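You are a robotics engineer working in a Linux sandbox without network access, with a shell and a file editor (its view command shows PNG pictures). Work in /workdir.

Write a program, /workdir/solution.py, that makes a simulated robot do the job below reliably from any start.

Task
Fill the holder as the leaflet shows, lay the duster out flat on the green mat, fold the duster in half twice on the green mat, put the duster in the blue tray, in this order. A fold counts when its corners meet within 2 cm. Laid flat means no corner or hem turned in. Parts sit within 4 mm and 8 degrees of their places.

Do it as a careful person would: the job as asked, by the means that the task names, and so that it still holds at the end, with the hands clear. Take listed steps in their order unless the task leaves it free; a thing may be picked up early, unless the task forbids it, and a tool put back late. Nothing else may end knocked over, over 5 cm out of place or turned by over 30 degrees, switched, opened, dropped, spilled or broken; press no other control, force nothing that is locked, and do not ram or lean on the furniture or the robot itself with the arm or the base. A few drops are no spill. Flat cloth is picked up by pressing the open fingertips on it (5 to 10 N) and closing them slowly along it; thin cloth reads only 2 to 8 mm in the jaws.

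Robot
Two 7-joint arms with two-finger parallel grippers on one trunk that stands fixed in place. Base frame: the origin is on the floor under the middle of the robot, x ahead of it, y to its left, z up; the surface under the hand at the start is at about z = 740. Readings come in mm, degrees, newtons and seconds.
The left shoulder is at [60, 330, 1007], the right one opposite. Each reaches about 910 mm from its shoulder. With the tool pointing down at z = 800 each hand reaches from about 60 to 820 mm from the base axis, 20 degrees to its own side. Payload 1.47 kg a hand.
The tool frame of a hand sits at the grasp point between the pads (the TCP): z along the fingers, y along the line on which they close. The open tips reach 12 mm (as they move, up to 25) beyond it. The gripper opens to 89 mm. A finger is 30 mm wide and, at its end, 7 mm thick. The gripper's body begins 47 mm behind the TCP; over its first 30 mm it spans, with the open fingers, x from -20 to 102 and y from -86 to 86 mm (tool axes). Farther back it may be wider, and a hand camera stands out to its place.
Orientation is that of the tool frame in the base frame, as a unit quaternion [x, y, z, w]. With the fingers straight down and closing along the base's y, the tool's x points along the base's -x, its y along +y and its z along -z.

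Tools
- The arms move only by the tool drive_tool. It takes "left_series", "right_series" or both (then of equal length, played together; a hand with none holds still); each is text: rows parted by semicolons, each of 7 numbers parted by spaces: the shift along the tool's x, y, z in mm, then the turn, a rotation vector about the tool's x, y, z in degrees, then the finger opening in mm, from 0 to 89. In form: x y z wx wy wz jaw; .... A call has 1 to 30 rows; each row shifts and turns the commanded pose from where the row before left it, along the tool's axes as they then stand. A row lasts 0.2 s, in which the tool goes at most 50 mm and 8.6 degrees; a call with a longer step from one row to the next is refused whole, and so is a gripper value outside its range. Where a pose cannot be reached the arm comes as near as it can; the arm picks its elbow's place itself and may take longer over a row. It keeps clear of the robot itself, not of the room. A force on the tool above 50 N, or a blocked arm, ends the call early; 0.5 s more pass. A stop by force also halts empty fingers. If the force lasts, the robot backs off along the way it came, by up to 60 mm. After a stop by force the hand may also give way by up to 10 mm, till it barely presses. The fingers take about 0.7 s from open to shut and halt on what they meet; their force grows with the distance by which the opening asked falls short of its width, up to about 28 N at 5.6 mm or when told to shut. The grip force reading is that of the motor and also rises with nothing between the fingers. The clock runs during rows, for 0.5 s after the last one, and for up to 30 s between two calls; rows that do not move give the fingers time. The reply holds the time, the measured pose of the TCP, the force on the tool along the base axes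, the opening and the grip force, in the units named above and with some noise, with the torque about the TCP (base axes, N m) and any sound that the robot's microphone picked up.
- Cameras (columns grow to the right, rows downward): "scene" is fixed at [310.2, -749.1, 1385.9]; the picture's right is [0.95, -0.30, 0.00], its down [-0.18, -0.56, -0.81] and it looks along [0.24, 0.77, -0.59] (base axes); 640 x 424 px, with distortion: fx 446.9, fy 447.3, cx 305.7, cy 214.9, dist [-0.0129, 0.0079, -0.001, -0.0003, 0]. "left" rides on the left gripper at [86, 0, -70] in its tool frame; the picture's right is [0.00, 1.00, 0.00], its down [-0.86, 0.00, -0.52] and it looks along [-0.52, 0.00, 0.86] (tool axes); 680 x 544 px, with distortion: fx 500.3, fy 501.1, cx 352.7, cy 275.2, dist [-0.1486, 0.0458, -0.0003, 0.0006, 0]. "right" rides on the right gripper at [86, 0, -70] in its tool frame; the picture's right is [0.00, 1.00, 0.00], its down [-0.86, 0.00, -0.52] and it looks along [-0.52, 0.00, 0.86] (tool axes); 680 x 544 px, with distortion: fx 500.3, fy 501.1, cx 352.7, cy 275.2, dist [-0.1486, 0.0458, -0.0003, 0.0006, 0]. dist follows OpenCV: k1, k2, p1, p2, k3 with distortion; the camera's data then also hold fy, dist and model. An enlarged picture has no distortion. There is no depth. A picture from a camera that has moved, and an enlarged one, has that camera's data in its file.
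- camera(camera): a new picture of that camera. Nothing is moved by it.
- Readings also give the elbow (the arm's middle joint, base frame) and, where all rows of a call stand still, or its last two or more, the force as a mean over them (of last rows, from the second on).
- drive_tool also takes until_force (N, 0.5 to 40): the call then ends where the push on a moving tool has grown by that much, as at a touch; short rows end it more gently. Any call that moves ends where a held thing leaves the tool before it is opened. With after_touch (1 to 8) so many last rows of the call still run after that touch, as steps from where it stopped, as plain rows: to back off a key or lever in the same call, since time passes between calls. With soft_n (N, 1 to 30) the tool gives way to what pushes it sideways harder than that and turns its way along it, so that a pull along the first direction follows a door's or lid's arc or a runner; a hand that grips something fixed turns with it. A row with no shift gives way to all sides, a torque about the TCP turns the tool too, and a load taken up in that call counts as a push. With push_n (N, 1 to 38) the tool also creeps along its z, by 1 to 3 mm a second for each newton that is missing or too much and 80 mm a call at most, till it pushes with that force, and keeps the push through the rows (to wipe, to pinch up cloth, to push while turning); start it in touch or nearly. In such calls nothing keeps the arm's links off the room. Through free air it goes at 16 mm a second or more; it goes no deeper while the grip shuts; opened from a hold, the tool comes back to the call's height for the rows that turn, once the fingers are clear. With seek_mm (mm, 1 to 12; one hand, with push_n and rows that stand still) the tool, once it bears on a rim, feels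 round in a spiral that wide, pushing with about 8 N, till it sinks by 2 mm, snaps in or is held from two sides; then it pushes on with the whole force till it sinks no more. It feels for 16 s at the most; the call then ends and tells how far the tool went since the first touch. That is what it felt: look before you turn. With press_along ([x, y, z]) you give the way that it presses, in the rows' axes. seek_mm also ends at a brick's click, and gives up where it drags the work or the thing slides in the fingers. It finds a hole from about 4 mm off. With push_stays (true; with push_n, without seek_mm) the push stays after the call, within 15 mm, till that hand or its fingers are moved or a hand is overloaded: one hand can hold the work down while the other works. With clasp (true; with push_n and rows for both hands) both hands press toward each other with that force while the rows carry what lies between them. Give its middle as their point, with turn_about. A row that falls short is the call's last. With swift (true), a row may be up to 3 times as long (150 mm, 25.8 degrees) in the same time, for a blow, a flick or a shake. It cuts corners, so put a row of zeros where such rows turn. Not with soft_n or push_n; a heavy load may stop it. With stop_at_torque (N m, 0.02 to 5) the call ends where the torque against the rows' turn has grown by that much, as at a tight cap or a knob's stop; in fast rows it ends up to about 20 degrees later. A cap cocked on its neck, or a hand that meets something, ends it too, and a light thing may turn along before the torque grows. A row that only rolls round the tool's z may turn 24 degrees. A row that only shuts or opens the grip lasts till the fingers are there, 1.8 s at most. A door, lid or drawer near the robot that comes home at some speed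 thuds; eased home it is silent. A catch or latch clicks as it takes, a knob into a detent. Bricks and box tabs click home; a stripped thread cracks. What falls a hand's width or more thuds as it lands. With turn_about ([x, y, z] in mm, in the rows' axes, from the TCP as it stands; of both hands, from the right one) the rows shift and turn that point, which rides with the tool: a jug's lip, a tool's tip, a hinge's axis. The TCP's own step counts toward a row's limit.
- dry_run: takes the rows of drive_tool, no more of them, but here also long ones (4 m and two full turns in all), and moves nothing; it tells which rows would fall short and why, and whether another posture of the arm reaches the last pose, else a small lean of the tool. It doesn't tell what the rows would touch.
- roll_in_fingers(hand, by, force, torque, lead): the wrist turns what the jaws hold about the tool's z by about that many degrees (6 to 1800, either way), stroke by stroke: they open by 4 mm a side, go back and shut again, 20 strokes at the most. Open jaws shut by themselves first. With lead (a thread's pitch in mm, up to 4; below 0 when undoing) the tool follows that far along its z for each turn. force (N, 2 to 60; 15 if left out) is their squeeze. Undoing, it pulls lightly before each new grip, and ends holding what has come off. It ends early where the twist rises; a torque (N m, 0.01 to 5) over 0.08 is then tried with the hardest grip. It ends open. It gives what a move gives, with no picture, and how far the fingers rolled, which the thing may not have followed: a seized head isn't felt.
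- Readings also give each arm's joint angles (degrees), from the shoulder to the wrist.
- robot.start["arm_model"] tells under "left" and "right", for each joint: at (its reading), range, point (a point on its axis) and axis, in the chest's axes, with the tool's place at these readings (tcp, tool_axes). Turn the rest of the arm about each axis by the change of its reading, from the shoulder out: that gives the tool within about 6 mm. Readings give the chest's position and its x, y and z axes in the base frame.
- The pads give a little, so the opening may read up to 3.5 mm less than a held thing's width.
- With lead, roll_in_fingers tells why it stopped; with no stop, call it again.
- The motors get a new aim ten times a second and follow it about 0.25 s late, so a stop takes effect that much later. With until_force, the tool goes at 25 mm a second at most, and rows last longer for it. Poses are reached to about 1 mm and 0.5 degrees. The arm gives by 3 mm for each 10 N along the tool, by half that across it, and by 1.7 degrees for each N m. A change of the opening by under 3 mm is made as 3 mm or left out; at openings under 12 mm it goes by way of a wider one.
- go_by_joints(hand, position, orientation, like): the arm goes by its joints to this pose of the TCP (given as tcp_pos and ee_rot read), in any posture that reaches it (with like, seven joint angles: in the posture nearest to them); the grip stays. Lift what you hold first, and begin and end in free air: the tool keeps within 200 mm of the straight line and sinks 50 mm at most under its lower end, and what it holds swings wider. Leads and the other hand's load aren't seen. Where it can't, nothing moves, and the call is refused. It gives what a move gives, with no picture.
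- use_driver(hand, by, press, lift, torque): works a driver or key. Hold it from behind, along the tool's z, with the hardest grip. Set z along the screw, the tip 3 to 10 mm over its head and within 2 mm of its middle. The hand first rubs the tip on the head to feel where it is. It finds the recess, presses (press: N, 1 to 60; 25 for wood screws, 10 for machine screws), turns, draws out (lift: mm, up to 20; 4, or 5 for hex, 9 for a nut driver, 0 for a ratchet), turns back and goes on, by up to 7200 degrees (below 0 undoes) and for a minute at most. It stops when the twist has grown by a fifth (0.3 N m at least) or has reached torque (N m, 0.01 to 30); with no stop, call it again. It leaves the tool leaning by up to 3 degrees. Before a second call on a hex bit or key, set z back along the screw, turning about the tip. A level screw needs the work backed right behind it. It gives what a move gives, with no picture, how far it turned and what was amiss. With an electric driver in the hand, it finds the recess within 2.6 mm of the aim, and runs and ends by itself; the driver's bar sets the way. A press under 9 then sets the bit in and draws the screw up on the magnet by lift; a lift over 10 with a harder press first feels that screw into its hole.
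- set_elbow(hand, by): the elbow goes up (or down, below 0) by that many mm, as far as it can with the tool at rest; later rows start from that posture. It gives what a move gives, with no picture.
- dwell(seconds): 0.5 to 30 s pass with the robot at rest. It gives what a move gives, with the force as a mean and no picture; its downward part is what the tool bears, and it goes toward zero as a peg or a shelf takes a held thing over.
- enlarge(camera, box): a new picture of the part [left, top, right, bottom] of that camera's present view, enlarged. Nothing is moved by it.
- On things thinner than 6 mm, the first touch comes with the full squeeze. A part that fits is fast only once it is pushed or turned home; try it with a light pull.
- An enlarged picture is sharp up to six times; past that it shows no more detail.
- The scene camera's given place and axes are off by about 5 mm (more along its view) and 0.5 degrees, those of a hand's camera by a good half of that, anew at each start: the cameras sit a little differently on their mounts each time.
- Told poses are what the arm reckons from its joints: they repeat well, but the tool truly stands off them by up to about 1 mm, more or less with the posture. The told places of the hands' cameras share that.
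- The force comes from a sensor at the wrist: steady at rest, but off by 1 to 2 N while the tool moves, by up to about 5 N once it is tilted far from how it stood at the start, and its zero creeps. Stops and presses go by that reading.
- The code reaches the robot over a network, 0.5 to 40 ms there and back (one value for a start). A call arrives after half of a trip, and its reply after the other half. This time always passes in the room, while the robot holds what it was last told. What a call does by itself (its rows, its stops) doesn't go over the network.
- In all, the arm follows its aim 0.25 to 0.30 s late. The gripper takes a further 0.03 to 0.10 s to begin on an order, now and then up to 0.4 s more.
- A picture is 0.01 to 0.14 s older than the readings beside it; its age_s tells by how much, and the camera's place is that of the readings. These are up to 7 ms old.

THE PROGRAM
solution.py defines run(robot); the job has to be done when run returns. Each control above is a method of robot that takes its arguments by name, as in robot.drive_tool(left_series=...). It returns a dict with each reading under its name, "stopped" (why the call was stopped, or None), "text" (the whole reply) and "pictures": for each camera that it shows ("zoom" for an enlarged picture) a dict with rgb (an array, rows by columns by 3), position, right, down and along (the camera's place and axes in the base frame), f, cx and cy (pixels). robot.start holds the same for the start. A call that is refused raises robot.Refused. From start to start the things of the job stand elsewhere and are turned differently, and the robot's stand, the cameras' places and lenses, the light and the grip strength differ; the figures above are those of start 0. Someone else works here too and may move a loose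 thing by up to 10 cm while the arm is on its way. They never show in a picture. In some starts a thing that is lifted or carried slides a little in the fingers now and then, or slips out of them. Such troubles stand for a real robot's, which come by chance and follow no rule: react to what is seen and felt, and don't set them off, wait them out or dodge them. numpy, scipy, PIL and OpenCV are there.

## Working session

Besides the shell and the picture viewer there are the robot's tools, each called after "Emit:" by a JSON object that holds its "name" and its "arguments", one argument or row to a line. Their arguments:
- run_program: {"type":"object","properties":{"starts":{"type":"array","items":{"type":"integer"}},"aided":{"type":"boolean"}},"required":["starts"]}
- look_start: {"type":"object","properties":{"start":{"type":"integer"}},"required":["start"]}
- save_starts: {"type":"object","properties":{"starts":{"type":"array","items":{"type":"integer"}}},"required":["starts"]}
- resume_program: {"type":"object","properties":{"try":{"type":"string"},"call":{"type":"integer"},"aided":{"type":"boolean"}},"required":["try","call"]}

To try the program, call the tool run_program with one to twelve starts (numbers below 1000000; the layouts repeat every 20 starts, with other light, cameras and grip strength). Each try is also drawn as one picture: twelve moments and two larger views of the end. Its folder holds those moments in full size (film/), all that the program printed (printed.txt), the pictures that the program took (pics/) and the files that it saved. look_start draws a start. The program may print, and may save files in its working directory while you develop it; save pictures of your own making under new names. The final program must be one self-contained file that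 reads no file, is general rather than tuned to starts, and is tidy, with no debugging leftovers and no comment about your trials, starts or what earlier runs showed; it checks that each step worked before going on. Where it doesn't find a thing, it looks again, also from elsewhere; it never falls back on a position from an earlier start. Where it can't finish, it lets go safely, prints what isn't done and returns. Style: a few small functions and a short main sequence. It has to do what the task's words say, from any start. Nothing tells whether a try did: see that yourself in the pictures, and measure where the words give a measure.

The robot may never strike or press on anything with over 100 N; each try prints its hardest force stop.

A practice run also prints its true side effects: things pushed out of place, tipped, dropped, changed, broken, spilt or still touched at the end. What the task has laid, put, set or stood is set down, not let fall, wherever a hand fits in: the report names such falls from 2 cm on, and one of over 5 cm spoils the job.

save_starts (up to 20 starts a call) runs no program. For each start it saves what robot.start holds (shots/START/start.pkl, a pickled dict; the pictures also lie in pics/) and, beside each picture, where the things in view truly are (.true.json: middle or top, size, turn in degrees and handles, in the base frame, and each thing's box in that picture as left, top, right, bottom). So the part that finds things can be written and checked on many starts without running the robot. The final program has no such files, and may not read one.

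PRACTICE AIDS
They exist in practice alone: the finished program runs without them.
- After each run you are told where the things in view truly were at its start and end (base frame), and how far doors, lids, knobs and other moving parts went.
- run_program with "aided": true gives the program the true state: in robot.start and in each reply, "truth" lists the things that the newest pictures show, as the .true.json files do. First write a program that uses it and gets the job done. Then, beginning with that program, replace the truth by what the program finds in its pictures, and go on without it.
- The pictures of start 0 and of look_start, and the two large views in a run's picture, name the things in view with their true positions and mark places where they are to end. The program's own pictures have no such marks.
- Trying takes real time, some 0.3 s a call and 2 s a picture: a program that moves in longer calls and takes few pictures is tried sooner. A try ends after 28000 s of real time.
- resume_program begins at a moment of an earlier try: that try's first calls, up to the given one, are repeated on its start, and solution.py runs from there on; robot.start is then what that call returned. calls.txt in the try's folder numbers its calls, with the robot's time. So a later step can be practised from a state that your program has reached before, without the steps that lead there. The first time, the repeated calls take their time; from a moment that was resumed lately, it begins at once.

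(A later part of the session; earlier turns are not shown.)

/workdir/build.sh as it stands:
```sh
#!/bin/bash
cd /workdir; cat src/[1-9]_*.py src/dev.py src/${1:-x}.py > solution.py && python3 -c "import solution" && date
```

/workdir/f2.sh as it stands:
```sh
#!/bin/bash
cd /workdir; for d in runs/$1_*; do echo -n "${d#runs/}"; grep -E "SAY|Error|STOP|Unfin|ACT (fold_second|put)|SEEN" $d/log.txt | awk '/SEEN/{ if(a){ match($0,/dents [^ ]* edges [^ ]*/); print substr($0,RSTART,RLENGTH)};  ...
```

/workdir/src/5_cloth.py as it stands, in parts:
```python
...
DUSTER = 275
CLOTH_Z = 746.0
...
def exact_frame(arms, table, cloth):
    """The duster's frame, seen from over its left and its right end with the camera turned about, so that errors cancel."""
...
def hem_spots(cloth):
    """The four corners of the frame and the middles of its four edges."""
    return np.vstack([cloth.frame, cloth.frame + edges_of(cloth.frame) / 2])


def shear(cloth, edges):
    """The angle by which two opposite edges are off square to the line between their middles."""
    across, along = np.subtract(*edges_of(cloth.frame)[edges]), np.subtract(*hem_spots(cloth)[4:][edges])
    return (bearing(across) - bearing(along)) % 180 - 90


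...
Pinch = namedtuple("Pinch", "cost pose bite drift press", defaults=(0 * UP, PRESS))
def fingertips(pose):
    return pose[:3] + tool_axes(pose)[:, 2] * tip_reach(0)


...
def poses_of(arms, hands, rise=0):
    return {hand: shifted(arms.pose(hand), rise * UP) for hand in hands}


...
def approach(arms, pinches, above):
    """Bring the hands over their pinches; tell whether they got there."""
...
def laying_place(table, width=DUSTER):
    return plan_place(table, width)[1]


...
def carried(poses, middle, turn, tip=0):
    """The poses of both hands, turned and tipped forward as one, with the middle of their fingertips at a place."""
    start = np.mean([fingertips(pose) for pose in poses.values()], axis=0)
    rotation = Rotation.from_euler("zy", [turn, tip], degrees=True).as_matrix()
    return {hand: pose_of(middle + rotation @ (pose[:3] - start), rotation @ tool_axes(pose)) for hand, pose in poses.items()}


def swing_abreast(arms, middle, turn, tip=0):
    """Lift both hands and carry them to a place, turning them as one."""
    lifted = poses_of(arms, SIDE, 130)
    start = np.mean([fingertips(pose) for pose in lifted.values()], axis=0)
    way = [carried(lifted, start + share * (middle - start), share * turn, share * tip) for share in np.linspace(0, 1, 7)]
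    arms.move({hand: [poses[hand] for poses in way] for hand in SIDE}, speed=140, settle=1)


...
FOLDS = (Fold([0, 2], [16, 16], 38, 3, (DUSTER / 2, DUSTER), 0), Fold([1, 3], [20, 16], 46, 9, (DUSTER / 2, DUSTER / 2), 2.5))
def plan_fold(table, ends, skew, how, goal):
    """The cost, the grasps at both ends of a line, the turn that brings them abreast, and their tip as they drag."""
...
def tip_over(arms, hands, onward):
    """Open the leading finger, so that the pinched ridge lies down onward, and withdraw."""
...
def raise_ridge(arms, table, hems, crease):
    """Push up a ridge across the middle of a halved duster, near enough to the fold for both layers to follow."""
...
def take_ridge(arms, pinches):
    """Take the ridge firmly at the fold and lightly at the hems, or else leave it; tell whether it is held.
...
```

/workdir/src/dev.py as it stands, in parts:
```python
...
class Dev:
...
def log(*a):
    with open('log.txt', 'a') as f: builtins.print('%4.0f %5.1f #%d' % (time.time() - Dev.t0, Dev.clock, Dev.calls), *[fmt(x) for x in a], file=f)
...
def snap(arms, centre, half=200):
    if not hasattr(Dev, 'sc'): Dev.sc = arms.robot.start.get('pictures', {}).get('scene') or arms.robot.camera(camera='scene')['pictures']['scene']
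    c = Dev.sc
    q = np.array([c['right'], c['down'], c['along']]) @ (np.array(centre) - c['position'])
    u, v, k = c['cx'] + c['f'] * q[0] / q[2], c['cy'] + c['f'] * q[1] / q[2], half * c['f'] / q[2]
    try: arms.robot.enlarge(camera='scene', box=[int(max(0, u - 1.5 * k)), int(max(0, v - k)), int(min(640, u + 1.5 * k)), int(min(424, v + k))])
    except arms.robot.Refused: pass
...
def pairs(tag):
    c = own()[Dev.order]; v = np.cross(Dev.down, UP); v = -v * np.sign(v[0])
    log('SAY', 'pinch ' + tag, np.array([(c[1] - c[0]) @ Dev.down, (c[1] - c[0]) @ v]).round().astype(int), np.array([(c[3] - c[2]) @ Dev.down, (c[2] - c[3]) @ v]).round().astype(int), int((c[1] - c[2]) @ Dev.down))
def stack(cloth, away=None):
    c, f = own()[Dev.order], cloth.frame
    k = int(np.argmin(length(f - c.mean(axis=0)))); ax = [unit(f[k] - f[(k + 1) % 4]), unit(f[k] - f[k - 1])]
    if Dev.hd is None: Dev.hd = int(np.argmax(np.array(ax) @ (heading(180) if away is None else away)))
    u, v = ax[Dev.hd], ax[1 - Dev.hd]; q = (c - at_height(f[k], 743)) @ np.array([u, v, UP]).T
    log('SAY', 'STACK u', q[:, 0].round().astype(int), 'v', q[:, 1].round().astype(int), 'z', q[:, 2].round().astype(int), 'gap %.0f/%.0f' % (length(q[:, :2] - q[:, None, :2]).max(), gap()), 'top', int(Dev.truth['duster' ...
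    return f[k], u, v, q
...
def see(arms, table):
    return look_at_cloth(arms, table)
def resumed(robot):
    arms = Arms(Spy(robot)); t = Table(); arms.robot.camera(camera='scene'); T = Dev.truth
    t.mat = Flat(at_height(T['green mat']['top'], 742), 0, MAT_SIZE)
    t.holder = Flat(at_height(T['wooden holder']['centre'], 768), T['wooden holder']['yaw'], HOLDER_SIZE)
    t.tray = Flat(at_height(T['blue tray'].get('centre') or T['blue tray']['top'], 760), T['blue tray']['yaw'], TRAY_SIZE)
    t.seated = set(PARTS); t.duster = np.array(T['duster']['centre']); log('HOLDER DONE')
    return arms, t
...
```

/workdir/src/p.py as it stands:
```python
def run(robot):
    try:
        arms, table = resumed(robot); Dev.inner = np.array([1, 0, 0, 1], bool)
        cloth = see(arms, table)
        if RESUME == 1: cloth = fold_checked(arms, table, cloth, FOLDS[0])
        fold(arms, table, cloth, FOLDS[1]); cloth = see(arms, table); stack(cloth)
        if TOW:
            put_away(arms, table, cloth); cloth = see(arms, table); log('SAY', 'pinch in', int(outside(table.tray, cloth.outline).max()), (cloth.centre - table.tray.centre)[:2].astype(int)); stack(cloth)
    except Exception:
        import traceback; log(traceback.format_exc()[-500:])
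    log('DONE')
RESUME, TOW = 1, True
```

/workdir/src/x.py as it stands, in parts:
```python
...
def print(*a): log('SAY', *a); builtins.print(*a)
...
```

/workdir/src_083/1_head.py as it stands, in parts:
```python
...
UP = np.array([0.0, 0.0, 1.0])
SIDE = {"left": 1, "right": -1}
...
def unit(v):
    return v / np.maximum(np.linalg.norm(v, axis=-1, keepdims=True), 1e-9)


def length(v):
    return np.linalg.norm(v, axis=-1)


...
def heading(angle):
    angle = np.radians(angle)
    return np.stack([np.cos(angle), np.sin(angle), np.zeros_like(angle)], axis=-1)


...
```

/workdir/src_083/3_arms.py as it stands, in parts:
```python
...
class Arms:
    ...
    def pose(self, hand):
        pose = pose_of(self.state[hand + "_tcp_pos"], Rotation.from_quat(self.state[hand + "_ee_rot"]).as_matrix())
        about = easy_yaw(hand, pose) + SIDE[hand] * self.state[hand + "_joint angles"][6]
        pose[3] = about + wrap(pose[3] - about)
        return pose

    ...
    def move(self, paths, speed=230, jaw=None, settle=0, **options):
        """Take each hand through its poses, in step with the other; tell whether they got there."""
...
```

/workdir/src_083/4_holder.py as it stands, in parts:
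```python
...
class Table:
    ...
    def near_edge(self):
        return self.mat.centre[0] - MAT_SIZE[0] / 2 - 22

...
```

View /workdir/v/a.jpg

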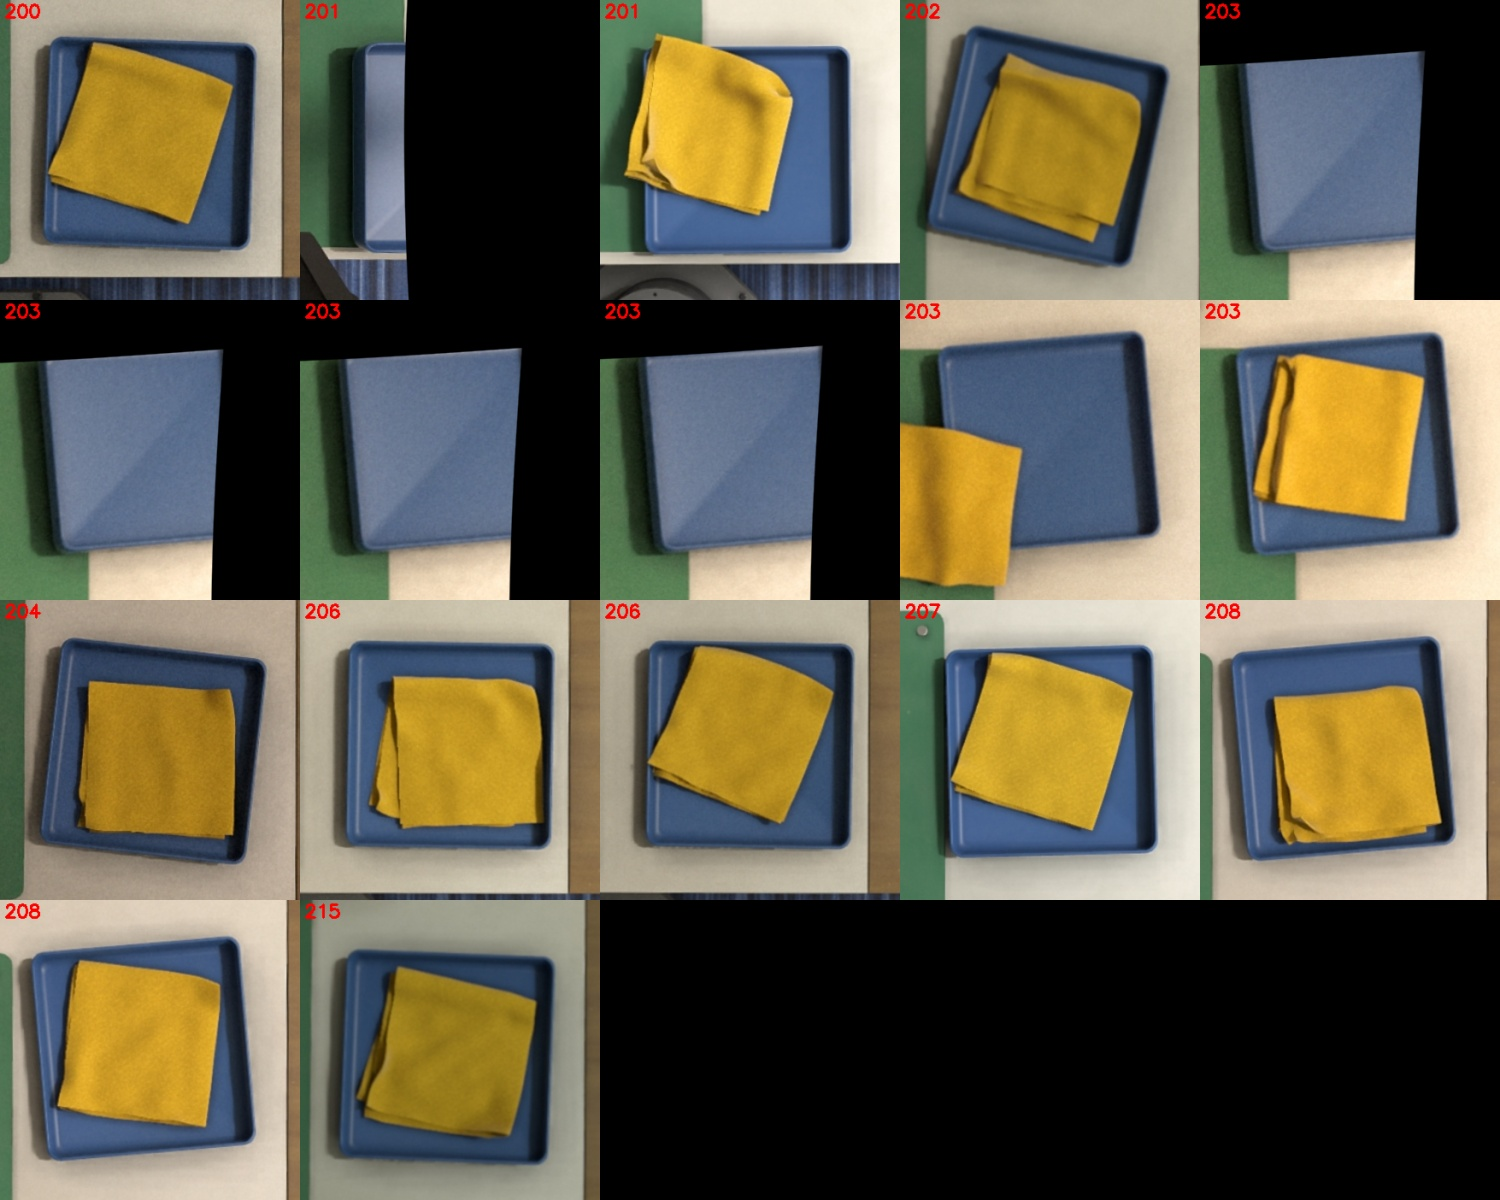

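```bash
cd /workdir && cat > tw2.py <<'E'
import glob,re,sys
for f in sorted(glob.glob('runs/08[35]_*/log.txt')):
    L=open(f).read().split('\n')
    for k in [k for k,l in enumerate(L) if 'ACT put_away' in l]:
        j=max(m for m in range(k) if '>> put_away' in L[m]); blk=L[j:k]
        i=[m for m,l in enumerate(blk) if 'until_force' in l]
        if not i: continue
        mv=[l for l in blk[i[0]:] if re.search('mv [lr] ',l)][:5]
        out=[]
        for l in mv:
            p=eval(re.search(r'\[.*?\]',l).group(0)); F=eval(re.search(r'F (\[.*?\])',l).group(1)); w=re.search(r' w (\S+)',l).group(1)
            out.append('z%.1f F%.0f,%.0f,%.0f w%s'%(p[2],*F,w[:-1]))
        print(f[5:8],f[14:17],mv[0].split('mv ')[1][0],'yaw%d'%eval(re.search(r'\[.*?\]',mv[0]).group(0))[3],' | '.join(out))
E
python3 tw2.py; cat src_083/p.py; python3 f3.py 083 | cut -c1-150
```

```text
083 181 r yaw-50 z770.4 F1,-0,2 w42.0 | z769.8 F0,-1,7 w42.4 | z770.1 F2,1,5 w3.2 | z784.0 F1,-0,-0 w3.2 | z810.4 F0,-0,-0 w2.8
083 182 r yaw-129 z770.3 F-1,0,1 w42.0 | z769.5 F-2,-0,8 w42.4 | z770.4 F1,-2,7 w4.3 | z784.8 F-0,1,-0 w4.0 | z818.5 F-0,0,-0 w4.0
083 183 r yaw-131 z769.9 F0,0,1 w41.6 | z768.9 F-1,-0,7 w41.9 | z769.9 F1,-2,6 w3.5 | z783.9 F0,-0,-1 w3.5 | z781.2 F0,-0,1 w3.5
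083 183 r yaw-139 z785.8 F0,0,0 w41.9 | z785.0 F0,-1,6 w42.2 | z777.9 F2,-1,4 w1.9 | z790.7 F0,0,-0 w1.9 | z780.2 F-0,0,2 w1.9
083 185 r yaw-134 z769.6 F0,-1,2 w42.0 | z768.8 F-2,-1,6 w42.0 | z769.8 F2,-2,6 w4.4 | z784.5 F0,-0,-0 w4.1 | z816.7 F0,0,0 w4.1
083 189 r yaw-48 z769.8 F-0,0,2 w41.6 | z769.3 F-0,-1,6 w41.9 | z769.9 F1,1,6 w2.0 | z783.9 F-0,0,-0 w2.0 | z810.8 F-0,1,-0 w2.0
083 194 r yaw-134 z769.5 F-0,0,1 w42.0 | z768.5 F-1,-0,6 w42.3 | z769.4 F1,-1,6 w2.0 | z783.7 F-0,0,-1 w2.0 | z816.9 F-0,0,-1 w2.0
083 196 r yaw-135 z769.3 F0,-0,2 w42.4 | z768.5 F-2,-0,7 w42.8 | z769.6 F1,-2,7 w4.0 | z783.7 F-1,-0,-0 w4.0 | z817.9 F-0,0,-0 w4.0
085 200 r yaw-129 z770.4 F0,0,1 w42.5 | z769.4 F-1,0,6 w42.5 | z770.1 F2,-1,6 w4.3 | z784.8 F0,0,-0 w4.3 | z815.7 F0,0,-0 w4.3
085 201 r yaw-47 z770.5 F0,0,2 w41.5 | z769.8 F0,-0,5 w41.5 | z769.7 F2,1,4 w1.6 | z783.7 F0,0,0 w1.6 | z798.4 F0,0,0 w0.0
085 201 r yaw-54 z770.2 F0,0,2 w42.5 | z769.3 F-0,0,6 w42.5 | z769.8 F2,1,5 w1.6 | z784.4 F0,0,0 w1.2 | z809.6 F1,0,0 w0.3
085 202 r yaw-132 z769.5 F-0,-0,2 w42.3 | z768.7 F-1,1,6 w42.8 | z770.4 F2,-2,6 w7.1 | z785.0 F0,-0,0 w2.4 | z787.1 F-0,-0,1 w2.4
085 203 r yaw-53 z771.3 F0,0,2 w41.5 | z770.4 F-1,-1,7 w42.0 | z771.1 F1,1,6 w0.0 | z785.8 F0,-0,0 w0.0 | z784.9 F0,0,0 w31.7
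085 203 r yaw-52 z770.8 F-0,-0,2 w42.5 | z770.0 F-0,-1,6 w42.7 | z770.8 F1,0,5 w0.0 | z785.8 F0,-0,-0 w0.0 | z785.3 F-0,-0,0 w31.9
085 203 r yaw-51 z770.9 F0,0,2 w42.0 | z770.0 F-0,-1,7 w42.5 | z770.5 F2,1,5 w0.0 | z784.8 F0,0,0 w0.0 | z785.0 F-0,0,0 w32.4
085 203 r yaw-50 z770.8 F-0,-0,2 w42.5 | z769.8 F-1,-1,7 w42.7 | z770.7 F1,2,5 w0.5 | z784.3 F0,-0,0 w0.5 | z784.5 F0,-0,0 w31.9
085 203 r yaw-45 z770.2 F-0,0,2 w42.0 | z769.8 F-1,-1,7 w42.5 | z770.0 F2,1,5 w1.9 | z784.1 F0,-0,0 w1.9 | z811.8 F0,0,0 w1.7
085 203 r yaw-142 z774.0 F0,0,2 w42.5 | z773.5 F0,1,6 w42.5 | z773.8 F2,-3,7 w2.9 | z787.5 F0,0,0 w2.9 | z787.1 F0,0,0 w2.9
085 204 r yaw-47 z769.9 F-0,1,2 w41.9 | z769.1 F-1,-1,7 w42.2 | z770.3 F1,2,6 w5.0 | z783.7 F-0,1,0 w5.0 | z809.4 F-0,0,-0 w4.3
085 206 r yaw-133 z769.5 F0,0,2 w42.3 | z768.4 F-2,-1,7 w42.8 | z770.1 F2,-1,5 w4.1 | z784.7 F-0,0,-0 w3.2 | z811.8 F-0,0,-0 w3.2
085 206 r yaw-133 z769.9 F-0,-1,1 w42.3 | z768.9 F-3,-2,7 w42.8 | z769.7 F0,-2,7 w2.7 | z783.4 F-1,-0,-1 w2.7 | z812.6 F-0,-0,-1 w2.7
085 207 r yaw-131 z769.6 F-0,-1,2 w42.4 | z768.8 F-2,-1,6 w42.8 | z770.0 F1,-3,9 w5.2 | z785.1 F-0,-0,-1 w5.2 | z787.9 F-1,0,-0 w5.2
085 208 r yaw-131 z770.5 F0,-0,2 w41.4 | z769.4 F-0,-0,6 w42.2 | z770.3 F1,-2,6 w3.0 | z785.8 F-0,-0,1 w2.2 | z786.6 F-0,-0,1 w3.0
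085 208 r yaw-135 z770.0 F-0,-0,3 w42.5 | z769.3 F-1,-1,6 w42.5 | z770.1 F1,-2,7 w4.4 | z785.9 F-0,0,1 w4.1 | z787.3 F-0,-0,1 w4.4
085 215 r yaw-131 z769.5 F-1,-0,2 w42.0 | z768.6 F-2,-0,6 w42.4 | z770.0 F0,-2,7 w4.0 | z784.6 F-1,-0,0 w3.6 | z787.8 F-1,0,0 w3.6
def run(robot):
    Dev.limit = LIMIT
    try:
        if RESUME: arms, table = resumed(robot); Dev.inner = np.array([1, 0, 0, 1], bool)
        else:
            arms, table = Arms(Spy(robot)), Table(); fill_holder(arms, table); log('HOLDER DONE')
        chance = np.random.default_rng(0)
        while True:
            if not RESUME: TUNE.update(pre=int(RNG.integers(2)), lift=int(RNG.choice([6, 12])))
            else: TUNE.update(SET)
            if RESUME == 2: cloth = see(arms, table)
            else: cloth = fold_checked(arms, table, see(arms, table) if RESUME else lay_flat(arms, table, chance), FOLDS[0], 2)
            if cloth is None or RESUME == 3:
                if RESUME: break
                continue
            log('SAY', 'pinch', [int(10 * TUNE['gain'])] + list(TUNE.values())[1:]); Dev.limit = 1e9
            fold(arms, table, cloth, FOLDS[1]); cloth = see(arms, table)
            if gap() < 60: corner_shots(arms, table, cloth)
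            if gap() < (60 if RESUME else 24) and TOW:
                for _ in range(2):
                    put_away(arms, table, cloth); cloth = see(arms, table); log('SAY', 'pinch in', int(outside(table.tray, cloth.outline).max()), (cloth.centre - table.tray.centre)[:2].astype(int))
                    if gap() > 60: break
                    corner_shots(arms, table, cloth)
                    if in_tray(table, cloth): break
            Dev.limit = LIMIT
            if RESUME or time.time() - Dev.t0 > LIMIT - 350: break
    except Exception:
        import traceback; log(traceback.format_exc()[-500:])
    log('DONE')
RESUME, LIMIT, TOW, SET = 0, 2600, True, dict()Traceback (most recent call last):
  File "/workdir/f3.py", line 15, in <module>
    mv=[l for l in blk[j7[-1]:h[0]] if re.search('mv [lr] ',l)]
                       ~~^^^^
IndexError: list index out of range
```

```bash
cd /workdir && python3 f3.py 085 | cut -c1-170; grep -c . runs/085_start200/calls.txt; ls runs/085_start200 runs/085_start200/pics | head -30
```

```text
200 p50 #290 r j7:5.9 j0:8.5 j7:10.4 j0:4.0 h [4.0, 4.0, 4.0] c [8.5, 3.2, 3.2] tip31 GAP 38 [[2,15,0 17,1,0 25,11,1 39,25,3]]
200 p66 #402 l j7:11.5 j0:3.6 j0:4.0 j7:6.5 h [6.5, 6.5, 6.8] c [4.0, 3.6, 3.6] tip31 GAP 8 [[10,-5,0 3,-5,2 2,-9,3 5,-3,8]]
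201 p53 #268 r j7:6.5 j0:4.3 j7:5.9 h [5.9, 5.6, 5.9] c [4.3, 4.0, 4.0] tip32 GAP 16 [[7,4,1 2,4,2 3,7,7 5,20,27]]
201 p97 #555 r j7:4.7 j0:4.3 j7:6.8 h [6.5, 5.9, 5.9] c [4.3, 4.0, 4.3] tip32 GAP 29 [[8,-2,-5 28,-23,0 22,-13,0 28,-15,11]]
201 p150 #982 r j7:5.9 j0:3.7 j7:6.5 h [5.9, 5.9, 5.9] c [3.7, 3.7, 3.7] tip32 GAP 34 [[24,9,0 -1,28,8 22,12,13 25,6,15]]
201 p172 #1143 r j7:8.1 j0:8.1 j0:8.4 j7:4.7 h [4.7, 4.7, 4.7] c [8.4, 3.7, 4.0] tip32 GAP 52 [[18,16,0 0,17,0 33,9,19 50,2,22]]
202 p37 #152 l j7:6.5 j0:4.1 j7:5.6 h [5.6, 6.8, 6.8] c [4.1, 4.1, 4.4] tip32 GAP 67 [[23,-34,0 25,11,4 40,31,9 9,-11,13]]
202 p69 #395 l j7:6.5 j0:4.1 j7:6.8 h [6.0, 6.0, 6.5] c [4.1, 4.1, 4.1] tip32 GAP 37 [[26,2,0 23,-20,0 7,-20,0 5,-29,4]]
202 p100 #632 l j7:8.0 j0:8.0 j0:4.1 j7:7.1 h [7.1, 6.8, 6.5] c [4.1, 4.1, 4.1] tip32 GAP 48 [[33,-1,0 5,-41,2 27,-4,7 32,-25,22]]
202 p129 #856 r j7:7.1 j0:5.3 h [5.3, 4.1, 4.1] c [15.1, 13.3, 13.3, 13.3, 7.7, 7.1] tip0 GAP 13 [[1,-5,0 13,-11,8 0,-9,10 1,-4,10]]
203 p39 #172 r j7:6.0 j0:4.8 j7:5.3 h [4.8, 4.8, 4.8] c [4.8, 4.8, 4.8] tip32 GAP 19 [[-2,12,4 15,3,5 12,2,6 -1,9,7]]
203 p64 #363 r j7:6.7 j0:3.6 j7:5.5 h [5.5, 5.3, 6.0] c [3.6, 3.6, 3.6] tip32 GAP 9 [[0,1,0 2,-3,1 -2,4,1 7,5,21]]
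203 p103 #649 r j7:6.0 j0:4.8 j7:4.1 h [4.1, 4.1, 4.1] c [4.8, 4.3, 4.3] tip32 GAP 70 [[38,-7,0 21,2,6 1,42,6 51,-7,8]]
203 p129 #828 r j7:6.5 j0:4.3 j7:5.3 h [5.3, 5.3, 5.5] c [4.1, 4.1, 4.1] tip32 GAP 25 [[2,8,0 -4,9,2 19,5,5 -4,15,9]]
204 p57 #360 r j7:5.9 j0:4.0 j7:6.9 h [6.9, 6.3, 6.9] c [4.0, 4.0, 4.0] tip32 GAP 47 [[5,28,-1 36,-5,0 52,21,12 34,21,12]]
204 p89 #613 r j7:5.9 j0:5.0 j7:6.3 h [5.9, 5.9, 6.9] c [5.0, 3.3, 3.6] tip32 GAP 30 [[2,11,0 21,-1,1 27,-2,3 31,2,22]]
204 p117 #840 r j7:7.3 j0:5.9 j7:7.3 h [6.9, 6.9, 6.9] c [5.9, 4.3, 4.3] tip32 GAP 18 [[16,-2,3 -1,4,4 0,8,5 5,2,7]]
206 p39 #223 l j7:11.2 j0:9.5 j0:4.4 j7:6.8 h [6.5, 6.5, 6.5] c [4.4, 4.4, 4.4] tip32 GAP 15 [[7,-12,0 14,-3,1 2,-13,11 7,-9,11]]
206 p123 #941 l j7:7.1 j0:4.1 j7:6.8 h [6.5, 6.0, 7.1] c [4.1, 3.6, 4.1] tip32 GAP 11 [[3,-16,1 6,-11,2 13,-11,2 8,-8,16]]
207 p43 #216 l j7:10.4 j0:8.5 j0:3.6 j7:6.0 h [6.0, 6.0, 6.8] c [3.6, 3.6, 3.6] tip32 GAP 9 [[13,-3,0 7,-2,1 6,-4,3 15,-1,3]]
208 p39 #187 r j7:4.8 j0:4.1 j7:10.7 j0:10.0 h [10.0, 2.2, 2.2] c [4.1, 4.1, 3.7] tip32 GAP 100 [[10,21,0 41,-23,5 20,-7,6 85,-46,14]]
208 p84 #555 l j7:6.7 j0:4.4 j7:5.9 h [5.9, 5.5, 5.5] c [4.4, 4.4, 4.4] tip32 GAP 16 [[3,-16,13 18,-11,13 5,-17,28 19,-17,35]]
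208 p116 #805 l j7:6.7 j0:4.1 j7:5.2 h [5.2, 5.2, 5.5] c [4.1, 4.1, 4.1] tip32 GAP 8 [[10,-15,4 5,-13,8 6,-13,11 3,-10,13]]
210 p41 #176 r j7:5.2 j0:4.0 j7:6.5 h [5.5, 5.2, 6.0] c [4.0, 3.5, 4.0] tip32 GAP 46 [[1,25,0 39,-2,0 27,14,3 40,10,15]]
210 p84 #522 r j7:6.5 j0:8.8 j7:4.8 h [4.8, 4.8, 5.5] c [8.8, 4.8, 4.0] tip32 GAP 37 [[34,-1,0 1,17,3 32,14,13 30,12,21]]
210 p109 #700 r j7:6.0 j0:6.5 j7:5.2 h [5.2, 5.2, 4.8] c [6.5, 4.5, 4.5] tip32 GAP 32 [[32,0,0 2,12,3 29,6,7 30,4,14]]
210 p158 #1118 r j7:6.5 j0:5.2 j7:11.2 j0:11.2 h [11.2, 8.8, 9.2] c [5.2, 4.8, 4.8] tip32 GAP 99 [[-3,80,1 38,26,4 3,88,11 60,7,14]]
212 p121 #925 l j7:6.0 j0:4.7 j7:6.8 h [5.7, 5.2, 6.5] c [4.4, 4.4, 3.9] tip32 GAP 41 [[4,-30,0 24,-10,2 42,-13,8 28,-6,14]]
212 p178 #1423 l j7:10.4 j0:9.1 j0:5.7 j7:9.6 j0:6.5 h [6.0, 3.6, 3.1] c [5.7, 5.2, 4.7] tip31 GAP 39 [[34,-16,0 19,-5,4 44,-11,4 7,-25,9]]
215 p101 #606 l j7:6.4 j0:3.6 j7:5.6 h [5.6, 5.6, 5.6] c [3.6, 3.6, 3.6] tip32 GAP 22 [[12,-9,0 28,0,3 11,-14,3 24,-8,18]]
215 p128 #813 l j7:6.0 j0:3.6 j7:6.0 h [6.0, 6.0, 6.0] c [3.6, 3.6, 3.6] tip32 GAP 30 [[15,-17,0 30,-5,1 10,-28,11 27,-23,14]]
215 p152 #998 l j7:6.4 j0:4.0 j7:5.6 h [5.2, 5.2, 5.2] c [4.0, 3.6, 3.6] tip32 GAP 20 [[27,-1,0 10,-10,4 11,-14,5 19,-8,18]]
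219 p50 #258 l j7:5.6 j0:4.0 j7:5.9 h [5.6, 5.6, 6.5] c [4.0, 4.0, 4.0] tip32 GAP 26 [[26,-4,0 4,-9,1 2,-15,3 15,-2,12]]
455
runs/085_start200:
calls.txt
film
film.png
log.txt
pics
pics.pkl
printed.txt
solution.py

runs/085_start200/pics:
000_left.json
000_left.png
000_right.json
000_right.png
000_scene.json
000_scene.png
004_left.json
004_left.png
005_right.json
005_right.png
007_left.json
007_left.png
008_right.json
008_right.png
011_left.json
011_left.png
016_left.json
016_left.png
019_left.json
```

```bash
cd /workdir && ./f2.sh 083 | cut -c1-260; diff src_083/5_cloth.py src/5_cloth.py | head -150
```

```text
083_start181k-0.5 
(10 70 1 6) k-1.1 s [2,3] [-5,5] 271 pre 5.60 r [3,3] [-4,6] 229 l 5.20 r 5.60 g [5,1] [-2,3] 219 d[4,4,5,3] e[143,141,145,140] u [-12,0,-2,-3] v [0,-2,-3,-4] z [2,4,5,20] gap 12/21 top 21 
  PUT d[3,5,4,12] e[141,146,140,142] in -15 [2,-3] u [-13,-3,-6,-11] v [2,0,-1,-5] z [8,10,11,25] gap 9/18 top 26    Dev.t0 > Dev.limit: raise Unfinished('dev time')    
083_start182k2.0 
(10 70 1 6) k-0.7 s [1,-2] [7,0] 275    STOP  1 (right hand): the held thing left the tool pre 6.50 r [1,-3] [7,-2] 236 r 4.80 l 5.50 g [1,-1] [6,0] 222 d[4,4,3,4] e[142,140,141,139] u [-14,-7,-4,-11] v [-6,-11,-9,-12] z [0,3,5,19] gap 10/20 top 20 
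  PUT d[4,5,3,7] e[143,141,138,139] in -2 [5,-22] u [-12,-7,-6,-15] v [-5,-9,-8,-11] z [2,5,7,22] gap 10/21 top 23 k0.9 
(10 70 1 6) k1.2 s [5,17] [-8,-3] 268 pre 5.20 r [5,16] [-8,-2] 220 r 5.20 l 6.50 g [6,17] [-9,-2] 214 d[4,2,11,3] e[143,148,140,140] u [-33,-10,-13,-6] v [-41,-12,-11,-9] z [2,0,12,16] gap 41/44 top 30 
083_start183k-0.2 
(10 70 1 6) k0.7 s [4,2] [1,-1] 278 pre 7.00 r [5,1] [1,-1] 232 r 4.50 l 6.40 g [9,1] [1,-1] 220 d[4,5,3,3] e[145,140,141,139] u [-18,-5,0,-4] v [1,-4,-6,-3] z [0,0,2,5] gap 19/19 top 15 
  PUT d[7,7,3,13] e[139,142,141,139] in 9 [24,-3] u [-15,-4,0,-4] v [1,-6,-7,-5] z [4,4,7,9] gap 17/18 top 39 
  PUT d[8,6,2,12] e[140,140,137,139] in 5 [21,-2] u [-16,-4,1,-1] v [1,-5,-7,-5] z [4,4,7,9] gap 18/18 top 37    Dev.t0 > Dev.limit: raise Unfinished('dev time')    
083_start184k-2.3 
(10 70 0 12) k0.8 s [3,-2] [-1,4] 276 r [5,-4] [0,3] 240 l 3.50 r 5.60 g [6,-5] [10,-3] 232 d[14,17,34,2] e[140,168,170,139] u [-42,-29,-10,-34] v [-8,-24,-48,-33] z [0,10,0,4] gap 51/59 top 22 k1.0    Dev.t0 > Dev.limit: raise Unfinished('dev time')    
083_start185k-1.4 
(10 70 0 12) k0.5 s [-3,3] [5,1] 276 r [-1,6] [6,1] 242 r 4.40 l 11.20 l 11.20 l 11.20 g [0,4] [12,-6] 242 d[5,44,46,4] e[180,172,183,136] k-0.8 
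(10 70 0 6) k0.5 s [6,2] [1,-2] 278    STOP  1 (right hand): the held thing left the tool r [6,2] [2,-2] 237 r 4.80 l 6.80 g [9,0] [2,-2] 223 d[3,6,5,4] e[143,138,140,141] u [-21,-5,-3,-8] v [4,-1,-7,1] z [2,2,8,5] gap 21/22 top 31 
  PUT d[4,10,7,10] e[143,143,140,138] in -1 [13,3] u [-18,-3,-2,-7] v [4,-5,-10,-4] z [5,5,11,9] gap 21/22 top 35 
083_start187   Dev.t0 > Dev.limit: raise Unfinished('dev time')    
083_start189   STOP  2 (right hand): the held thing left the tool k-0.9 
(10 70 1 12) k0.3 s [2,-6] [-1,-3] 275    STOP  1 (left hand): the held thing left the tool pre 6.90 r [1,-5] [-2,-2] 232 l 4.00 r 7.30 g [5,-8] [0,-2] 227 d[4,4,9,3] e[139,137,146,138] u [-13,1,3,-5] v [3,-6,-5,2] z [0,3,5,11] gap 18/19 top 26 
  PUT d[2,15,4,25] e[148,148,142,144] in -2 [-5,-16] u [-19,-5,-5,-15] v [-4,-17,-17,-11] z [2,6,8,10] gap 18/20 top 25    Dev.t0 > Dev.limit: raise Unfinished('dev time')    
083_start192   STOP  2 (left hand): the held thing left the tool    STOP  2 (left hand): the held thing left the tool    STOP  6 (left hand): the held thing left the tool    STOP  11 (right hand): the held thing left the tool    STOP  13 (left hand): the held 
083_start193k0.4 
(10 70 0 6) k-0.5 s [5,-1] [0,12] 273    STOP  1 (left hand): the held thing left the tool r [5,-5] [1,12] 227 l 4.40 r 6.40 g [4,-1] [3,9] 215 d[5,3,11,3] e[140,147,142,138] u [-16,-11,-10,-14] v [3,-10,-16,-30] z [0,12,27,27] gap 33/43 top 29 
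083_start194k-3.0 
(10 70 1 12) k0.8 s [-8,2] [10,1] 271 pre 6.10 r [-6,1] [17,1] 245 r 3.20 l 7.20 g [-2,-2] [24,-5] 239    STOP  4 (left hand): the held thing left the tool d[10,34,55,6] e[149,166,151,161] k2.0 
(10 70 1 6) k0.5 s [6,0] [-3,2] 275 pre 7.50 r [7,-1] [1,2] 239 r 5.20 l 10.70 l 10.70 l 10.70 g [12,-4] [2,0] 239    STOP  13 (left hand): the held thing left the tool d[2,26,14,7] e[158,164,149,136] k-0.1 
(10 70 1 6) k-0.4 s [-3,-1] [6,1] 272 pre 7.20 r [-3,0] [6,1] 235 r 4.30 l 8.10 l 7.50 l 7.50 g [12,-14] [15,-4] 218 d[3,10,8,3] e[153,144,143,138] u [-18,-1,1,-14] v [0,-11,-9,-8] z [3,0,3,18] gap 21/23 top 27 
  PUT d[6,21,10,24] e[149,175,140,149] in -2 [10,-8] u [-23,-12,-3,-11] v [0,-13,-41,-40] z [6,3,2,16] gap 45/49 top 26 
083_start196   STOP  4 (left hand): the held thing left the tool    STOP  2 (left hand): the held thing left the tool k-1.0 
(10 70 0 12) k0.3 s [12,1] [5,-4] 278 r [11,0] [5,-5] 242 r 4.40 l 5.20 g [12,2] [6,-5] 222 d[3,10,7,3] e[143,140,138,139] u [-19,-7,-3,-15] v [-6,-11,-14,-5] z [0,2,3,2] gap 18/18 top 24 
  PUT d[4,9,4,4] e[142,152,136,133] in -9 [10,-11] u [-23,-10,-5,-14] v [-3,-8,-18,-17] z [2,6,7,7] gap 24/26 top 23    STOP  2 (left hand): the held thing left the tool    Dev.t0 > Dev.limit: raise Unfinished('dev time')    
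083_start199   STOP  2 (left hand): the held thing left the tool    STOP  2 (right hand): the held thing left the tool    STOP  2 (left hand): the held thing left the tool    Dev.t0 > Dev.limit: raise Unfinished('dev time')    
140c140
< def misfit(cloth, size):
---
> def misfit(cloth, size, corners=slice(None)):
143c143,144
<     return max(over.max() - 12, -over.min() - 14, dents(cloth).max() - 12, 100 * (0.86 - cloth.area / np.prod(size)))
---
>     missing = 100 * (0.86 - cloth.area / np.prod(size))
>     return max(over.max() - 12, -over.min() - 14, dents(cloth)[corners].max() - 12.5, missing)
154c155
< BITE, AJAR, NUDGE = 36, 16, 30
---
> BITE, AJAR, LIGHT, NUDGE = 36, 16, 7, 30
576c577
<     """Spread the duster on the mat till it lies with no corner or hem turned in; give how it lies."""
---
>     """Spread the duster on the mat till it lies with no corner or hem turned in; give how it lies, or None."""
578c579
<     for count in range(20):
---
>     for count in range(15):
589c590
<     raise Unfinished("the duster would not lie flat")
---
>     return None
595,597c596,598
< Fold = namedtuple("Fold", "edges insets bite thickness")
< FOLDS = (Fold([0, 2], [16, 16], 38, 3), Fold([1, 3], [20, 16], 46, 9))
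< TUNE = dict(gain=1, wide=70, pre=1, lift=9)
---
> # Its outline has to fit by a margin for the corners that lie hidden under the others.
> Fold = namedtuple("Fold", "edges insets bite thickness size margin")
> FOLDS = (Fold([0, 2], [16, 16], 38, 3, (DUSTER / 2, DUSTER), 0), Fold([1, 3], [20, 16], 46, 9, (DUSTER / 2, DUSTER / 2), 2.5))
601c602
<     """The cost, the grasps at both ends of a line, the turn that brings them abreast, and their tip before the table."""
---
>     """The cost, the grasps at both ends of a line, the turn that brings them abreast, and their tip as they drag."""
612c613
<                 stages = [grasps, carried(grasps, brink, turn, tip), carried(grasps, goal, turn)]
---
>                 stages = [grasps] + [carried(grasps, place, turn, by) for place, by in ((brink, tip), (goal, tip), (goal, 0))]
615c616
<                 plans.append((cost + lean + tip / 2, grasps, turn, tip))
---
>                 plans.append((cost + lean + 0.7 * (30 - tip), grasps, turn, tip))
629a631,637
> def nip_lightly(arms, hand):
>     """Close the fingers lightly on a ridge, and firmly only if its top stays wedged between them."""
>     arms.grip([hand], LIGHT)
>     if arms.opening(hand) > LIGHT + 0.4:
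>         arms.grip([hand], 0)
> 
> 
632,633c640,641
<     place, obstacles = crease + 50 * unit(hems - crease), table.obstacles()
<     cost, pose, hand = cheapest((*easy_pose(hand, place, bearing(crease - hems) + flip, obstacles, LEANS, TUNE['wide']), hand)
---
>     place, obstacles, bite = crease + 50 * unit(hems - crease), table.obstacles(), 70
>     cost, pose, hand = cheapest((*easy_pose(hand, place, bearing(crease - hems) + flip, obstacles, LEANS, bite), hand)
635,636c643,644
<     pinches = {hand: Pinch(cost, pose, TUNE['wide'])}
<     if approach(arms, pinches, 30):
---
>     pinches = {hand: Pinch(cost, pose, bite)}
>     if cost < 120 and approach(arms, pinches, 30):
640,643c648
<         for jaw in (7, 0) if TUNE['pre'] else ():
<             if arms.opening(hand) > 7.5:
<                 arms.grip([hand], jaw)
<                 log('SAY', 'pinch', 'pre', arms.opening(hand))
---
>         nip_lightly(arms, hand)
648,659d652
< def squeeze_ridge(arms, hand, jaw):
<     """Bring the fingers to an opening on the ridge, again while its top stays wedged between them."""
<     arms.grip([hand], 14, steps=3)
<     for _ in range(3):
<         arms.grip([hand], jaw)
<         log('SAY', 'pinch', hand[0], arms.opening(hand))
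<         if arms.opening(hand) < 7.5:
<             return True
<         arms.grip([hand], 14)
<     arms.grip([hand], jaw)
< 
< 
668,670c661,665
<     arms.shift(pinches, TUNE['lift'] * UP)
<     squeeze_ridge(arms, crease, 0)
<     squeeze_ridge(arms, hems, 7)
---
>     arms.shift(pinches, 6 * UP)
>     arms.grip([crease], 14, steps=3)
>     arms.grip([crease], 0)
>     arms.grip([hems], 14, steps=3)
>     nip_lightly(arms, hems)
680a676
>     The hands lean forward as they drag, since a sharp bend would draw the lower layers farther than the upper ones.
694,695c690,691
<         way = [carried(poses_of(arms, SIDE), goal + [-back, 0, up], turn, tip * back / (brink + 45))
<                for back, up in ((brink + 45, hanging - 40), (brink, hanging - 40), (40, 25), (0, 0))]
---
>         way = [carried(poses_of(arms, SIDE), goal + [-back, 0, up], turn, tip * (up > 0))
>                for back, up in ((brink + 45, hanging - 40), (brink, hanging - 40), (40, 25), (-3, 2), (0, 0))]
707c703,706
<     """The cost, the hand, its grasp on the corner where the folds cross, the path into the tray and the way that it ends."""
---
>     """The cost, the hand, its grasp on the corner where the folds cross, the path into the tray and the way that it ends.
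> 
>     A towed duster swings out to the side of its thick fold, so the hand aims a little to the other side.
>     """
710,714c709,714
<     onward = max(heading(table.tray.yaw + np.arange(45, 360, 90)), key=lambda way: way @ (journey + 150 * outward))
<     goal = at_height(table.tray.centre, CLOTH_Z + 9) + 70 * onward + 4 * unit(journey)
<     grasp = tip_pose(corner - 13 * outward, bearing(outward) + flip, 0, 0)
<     turn, place, path = wrap(bearing(onward) - bearing(outward)), corner - 34 * outward + 28 * UP, []
<     if outside(table.tray, cloth.centre) > 0:
---
>     grasp, place = tip_pose(corner - 13 * outward, bearing(outward) + flip, 0, 0), corner - 34 * outward + 28 * UP
>     onward, turn, goal, path = outward, 0, at_height(place + journey, table.tray.centre[2]), []
>     if outside(table.tray, cloth.centre) > -30:
>         onward = max(heading(table.tray.yaw + np.arange(45, 360, 90)), key=lambda way: way @ (journey + 150 * outward))
>         goal = table.tray.centre + 66 * onward + 8 * unit(journey) + 11 * outward[1] * np.cross(UP, onward)
>         turn = wrap(bearing(onward) - bearing(outward))
718,719c718,719
<         path += [tip_pose(goal + 38 * UP + 22 * unit(journey) - back * onward, grasp[3] + turn, 0, 0) for back in (200, 130)]
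<     path += [tip_pose(goal + beyond, grasp[3] + turn, 0, 0) for beyond in (14 * UP + 22 * unit(journey), 8 * UP, 0)]
---
>         path += [tip_pose(goal + 33 * UP - back * onward, grasp[3] + turn, 0, 0) for back in (200, 130)]
>     path += [tip_pose(goal + up * UP, grasp[3] + turn, 0, 0) for up in (8, 3)]
```

```bash
cd /workdir && cat > src/p.py <<'E'
def ST(arms, tag, hand='right'):
    snap(arms, fingertips(arms.pose(hand)) - 50 * UP, 100); arms.robot.camera(camera='scene'); pairs(tag)
def fold(arms, table, cloth, how):
    cloth = cloth._replace(frame=exact_frame(arms, table, cloth))
    ends, hanging = hem_spots(cloth)[4:][how.edges], (DUSTER - how.bite) / 2
    line = ends[0] - ends[1]
    place = np.array([table.mat.centre[0] - 78, laying_place(table, length(line))[1], CLOTH_Z])
    goal = place + [hanging - DUSTER / 4, 0, how.thickness]
    skew = np.clip(shear(cloth, how.edges), -3, 3)
    cost, grasps, turn, tip = plan_fold(table, ends + np.outer(np.multiply(how.insets, [-1, 1]), unit(line)), skew, how, goal)
    pinches = {hand: Pinch(cost, pose, how.bite) for hand, pose in grasps.items()}
    raise_ridge(arms, table, *ends)
    if cost < 230 and approach(arms, pinches, 45) and take_ridge(arms, pinches):
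        ST(arms, 'grip')
        table.duster, brink = place, goal[0] - table.near_edge()
        start = poses_of(arms, SIDE)
        swing_abreast(arms, goal + [-brink - 45, 0, hanging + 35], turn, 0); ST(arms, 'hang')
        for tag, legs in LEGS(brink, hanging):
            way = [carried(start, goal + [-back, 0, up], turn, by) for back, up, by in legs]
            arms.move({hand: [poses[hand] for poses in way] for hand in SIDE}, speed=90); ST(arms, tag)
        table.crossing = fingertips(arms.pose(list(grasps)[1]))
        tip_over(arms, SIDE, heading(0)); Dev.last = 'fold'
def LEGS(b, h):
    return [('tip', [(b + 45, h + 35, 30)]), ('edge', [(b + 45, h - 40, 30), (b, h - 40, 30)]), ('drag', [(40, 25, 30), (-3, 2, 30)]), ('up', [(0, 0, 0)])]
def run(robot):
    try:
        arms, table = resumed(robot)
        cloth = see(arms, table)
        Dev.inner = np.array(INNER, bool)
        fold(arms, table, cloth, FOLDS[1]); cloth = see(arms, table); pairs('end'); stack(cloth)
    except Exception:
        import traceback; log(traceback.format_exc()[-500:])
    log('DONE')
INNER = [1, 0, 0, 1]
E
grep -nE "TRUE|EXACT|>> fold|pinch" runs/085_start210/log.txt | awk -F'#' '{split($2,a," "); if (a[1]>150 && a[1]<215) print}' | cut -c1-220; grep -E "#(19[0-9]|20[0-9]) " runs/085_start210/log.txt | sed -E 's/ q \[[^]]*\]//' | cut -c1-140
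```

```text
323: 711 310.3 #157 TRUE  [[649,-86,743],[373,-90,745],[373,169,754],[638,189,746]] open 0.97 top 760.00 sides [276,259,266,275]
326: 711 310.3 #157 >> fold
331: 723 319.3 #162 EXACT [[638.5,189.7],[370.7,173.5],[375.9,-91.8],[649.6,-86.4]] [[649,-86,743],[373,-90,745],[373,169,754],[638,189,746]]
332: 724 319.3 #162 SAY pinch k0.6
347: 781 339.1 #168 pinch_up {left:(11.96 [505.1,165.6,770.3,92.3,0.0,0.0] 38 [0.0,0.0,0.0] 6.50) right:(11.96 [512.3,-73.1,770.3,272.3,0.0,0.0] 38 [0.0,0.0,0.0] 6.50)} -> True
362: 852 355.0 #175 TRUE  [[401,-115,744],[399,-112,747],[401,160,754],[396,162,743]] open 0.50 top 757.00 sides [5,272,12,277]
366: 854 355.0 #176 >> fold
371: 865 364.3 #180 EXACT [[532.4,162.9],[395.1,162.1],[399.2,-114.2],[535.6,-112.0]] [[401,-115,744],[399,-112,747],[401,160,754],[396,162,743]]
372: 865 364.3 #180 SAY pinch k0.2
373: 865 364.3 #180 SAY pinch s [3,-2] [2,5] 277
383: 896 378.6 #186 SAY pinch j7 5.20
400: 947 399.3 #195 SAY pinch j0 4.00
403: 976 407.0 #197 SAY pinch j7 6.50
422:1062 430.5 #207 TRUE  [[376,-45,743],[414,-72,743],[415,-60,758],[402,-56,746]] open 0.29 top 770.00 sides [47,19,18,28]
 906 385.5 #190   mv l [528.3,24.7,819.7,-179.1,23.9,-0.2] F [-0.1,-0.2,0.1] w 46.50
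 906 385.5 #190   mv r [408.5,23.7,819.4,-179.3,-24.2,0.0] F [0.5,0.1,1.2] w 46.50
 906 385.5 #190 approach {right:(45.33 [407.3,24.1,774.3,-179.2,-24.0,0.0] 46 [0.0,0.0,0.0] 6.50) left:(45.33 [527.9,25.4,774.3,-179.2,24.0,
 911 388.4 #191   mv l [528.8,25.3,772.0,-179.1,23.8,-0.2] F [0.1,-0.1,1.2] w 46.50 until_force
 911 388.4 #191   mv r [406.9,24.2,772.2,-179.3,-24.2,0.0] F [0.1,0.0,2.3] w 46.50 until_force
 911 388.4 #191   mv touch
 916 389.8 #192   mv l [528.3,25.5,771.8,-179.0,23.7,-0.1] F [0.9,-0.4,3.9] w 46.50 push_n
 916 389.8 #192   mv r [407.6,24.2,771.9,-179.3,-24.2,0.0] F [0.0,0.1,3.5] w 46.50 push_n
 920 390.5 #193   mv l [527.8,25.9,775.6,-179.2,23.8,-0.1] F [-0.1,-0.2,0.3] w 46.50
 920 390.5 #193   mv r [407.5,24.1,776.2,-179.3,-24.2,0.0] F [0.3,0.0,1.1] w 46.50
 940 397.8 #194   mv l [527.7,25.9,775.5,-179.2,23.8,-0.1] F [0.0,-0.1,0.3] w 13.50
 947 399.3 #195   mv l [527.5,25.6,776.4,-179.2,23.8,-0.1] F [-0.1,-0.3,0.7] w 4.00
 947 399.3 #195 SAY pinch j0 4.00
 971 405.9 #196   mv r [407.8,23.8,776.4,-179.3,-23.9,-0.2] F [0.4,0.0,1.2] w 12.50
 976 407.0 #197   mv r [407.7,23.9,776.7,-179.4,-23.9,-0.3] F [0.8,0.6,2.1] w 6.50
 976 407.0 #197 SAY pinch j7 6.50
 981 407.9 #198   mv l [525.2,25.6,793.7,-179.2,23.8,-0.1] F [0.2,-0.2,0.2] w 4.00
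 981 407.9 #198   mv r [408.9,24.3,794.3,-179.5,-23.9,-0.2] F [0.7,0.1,1.0] w 5.50
1008 413.1 #199   mv l [322.3,55.2,923.6,-77.4,20.4,-32.3] F [-0.1,-0.2,0.1] w 3.50
1008 413.1 #199   mv r [321.9,-61.7,924.1,-102.3,-20.3,-32.5] F [0.5,0.5,0.0] w 5.20
1039 418.2 #200   mv l [514.5,53.4,777.8,-89.8,23.8,-0.2] F [-0.1,-0.6,4.1] w 4.00
1039 418.2 #200   mv r [515.1,-62.8,778.9,-90.2,-23.8,-0.0] F [0.5,0.3,1.7] w 6.00
1039 418.2 #200 HELD (4.00 6.00) 96 
1046 419.6 #201   mv l [527.9,54.4,776.4,-89.7,23.9,-0.1] F [0.2,-0.2,0.3] w 32.00
1046 419.6 #201   mv r [528.2,-62.0,778.2,-90.1,-23.8,-0.1] F [0.4,0.3,0.9] w 31.50
1050 420.5 #202   mv l [534.4,54.8,785.0,-89.8,23.8,-0.2] F [0.5,-0.3,0.1] w 32.00
1050 420.5 #202   mv r [534.6,-62.2,786.3,-90.2,-23.8,-0.0] F [0.7,0.3,0.4] w 31.50
1053 422.4 #203   mv l [534.0,164.2,900.1,-89.8,24.0,-0.0] F [0.4,-0.3,0.6] w 32.00
1053 422.4 #203   mv r [534.0,-172.4,900.0,-90.0,-23.9,0.1] F [0.6,0.4,0.6] w 31.50
1053 422.4 #203 ACT fold_second None
1057 426.6 #204   mv l [430.4,399.0,1060.2,180.0,-14.9,-0.4] F [0.6,0.1,0.3] w 32.00
1057 426.6 #204   mv r [429.8,-399.6,1060.1,179.7,-14.9,0.1] F [0.6,0.2,0.9] w 31.50
1061 430.5 #206   mv l [429.7,399.5,1059.2,-179.9,-15.1,0.1] F [0.3,-0.2,0.5] w 88.80
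1061 430.5 #206   mv r [374.6,-3.8,1107.6,180.0,-30.7,-0.1] F [0.4,0.0,1.2] w 88.80
1062 430.5 #207 TRUE  [[376,-45,743],[414,-72,743],[415,-60,758],[402,-56,746]] open 0.29 top 770.00 sides [47,19,18,28]
1062 430.5 #207 SEEN p41 area 0.30 flaws [125,116,116,125,125,101,125,101] dents [10,10,25,6] edges [156,151,180,142] frame [[554,68],[399,7
1064 430.5 #208 misfit (arr(587, 3) [472.3,-0.1,746.0] 22675.00 (([554.2,-67.6,746.0] 139.60 99.49 [[-8.6,129.2,0.0],[-138.8,1.7,0.0]]) ([54
1066 433.4 #209   mv l [430.6,400.4,1060.7,179.9,-14.9,0.1] F [0.6,-0.1,0.1] w 88.80
1066 433.4 #209   mv r [430.3,-400.4,1058.6,-179.6,-15.2,-0.2] F [0.7,0.4,1.0] w 88.80
```

```bash
cd /workdir && ./build.sh p && sed -n 172,180p runs/085_start210/calls.txt | cut -c1-100
```

```text
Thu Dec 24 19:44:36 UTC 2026
172 349.3 s drive_tool
173 351.2 s drive_tool
174 355.0 s drive_tool
175 355.0 s camera
176 355.5 s enlarge
177 358.7 s drive_tool
178 358.7 s camera
179 364.3 s drive_tool
180 364.3 s camera
```

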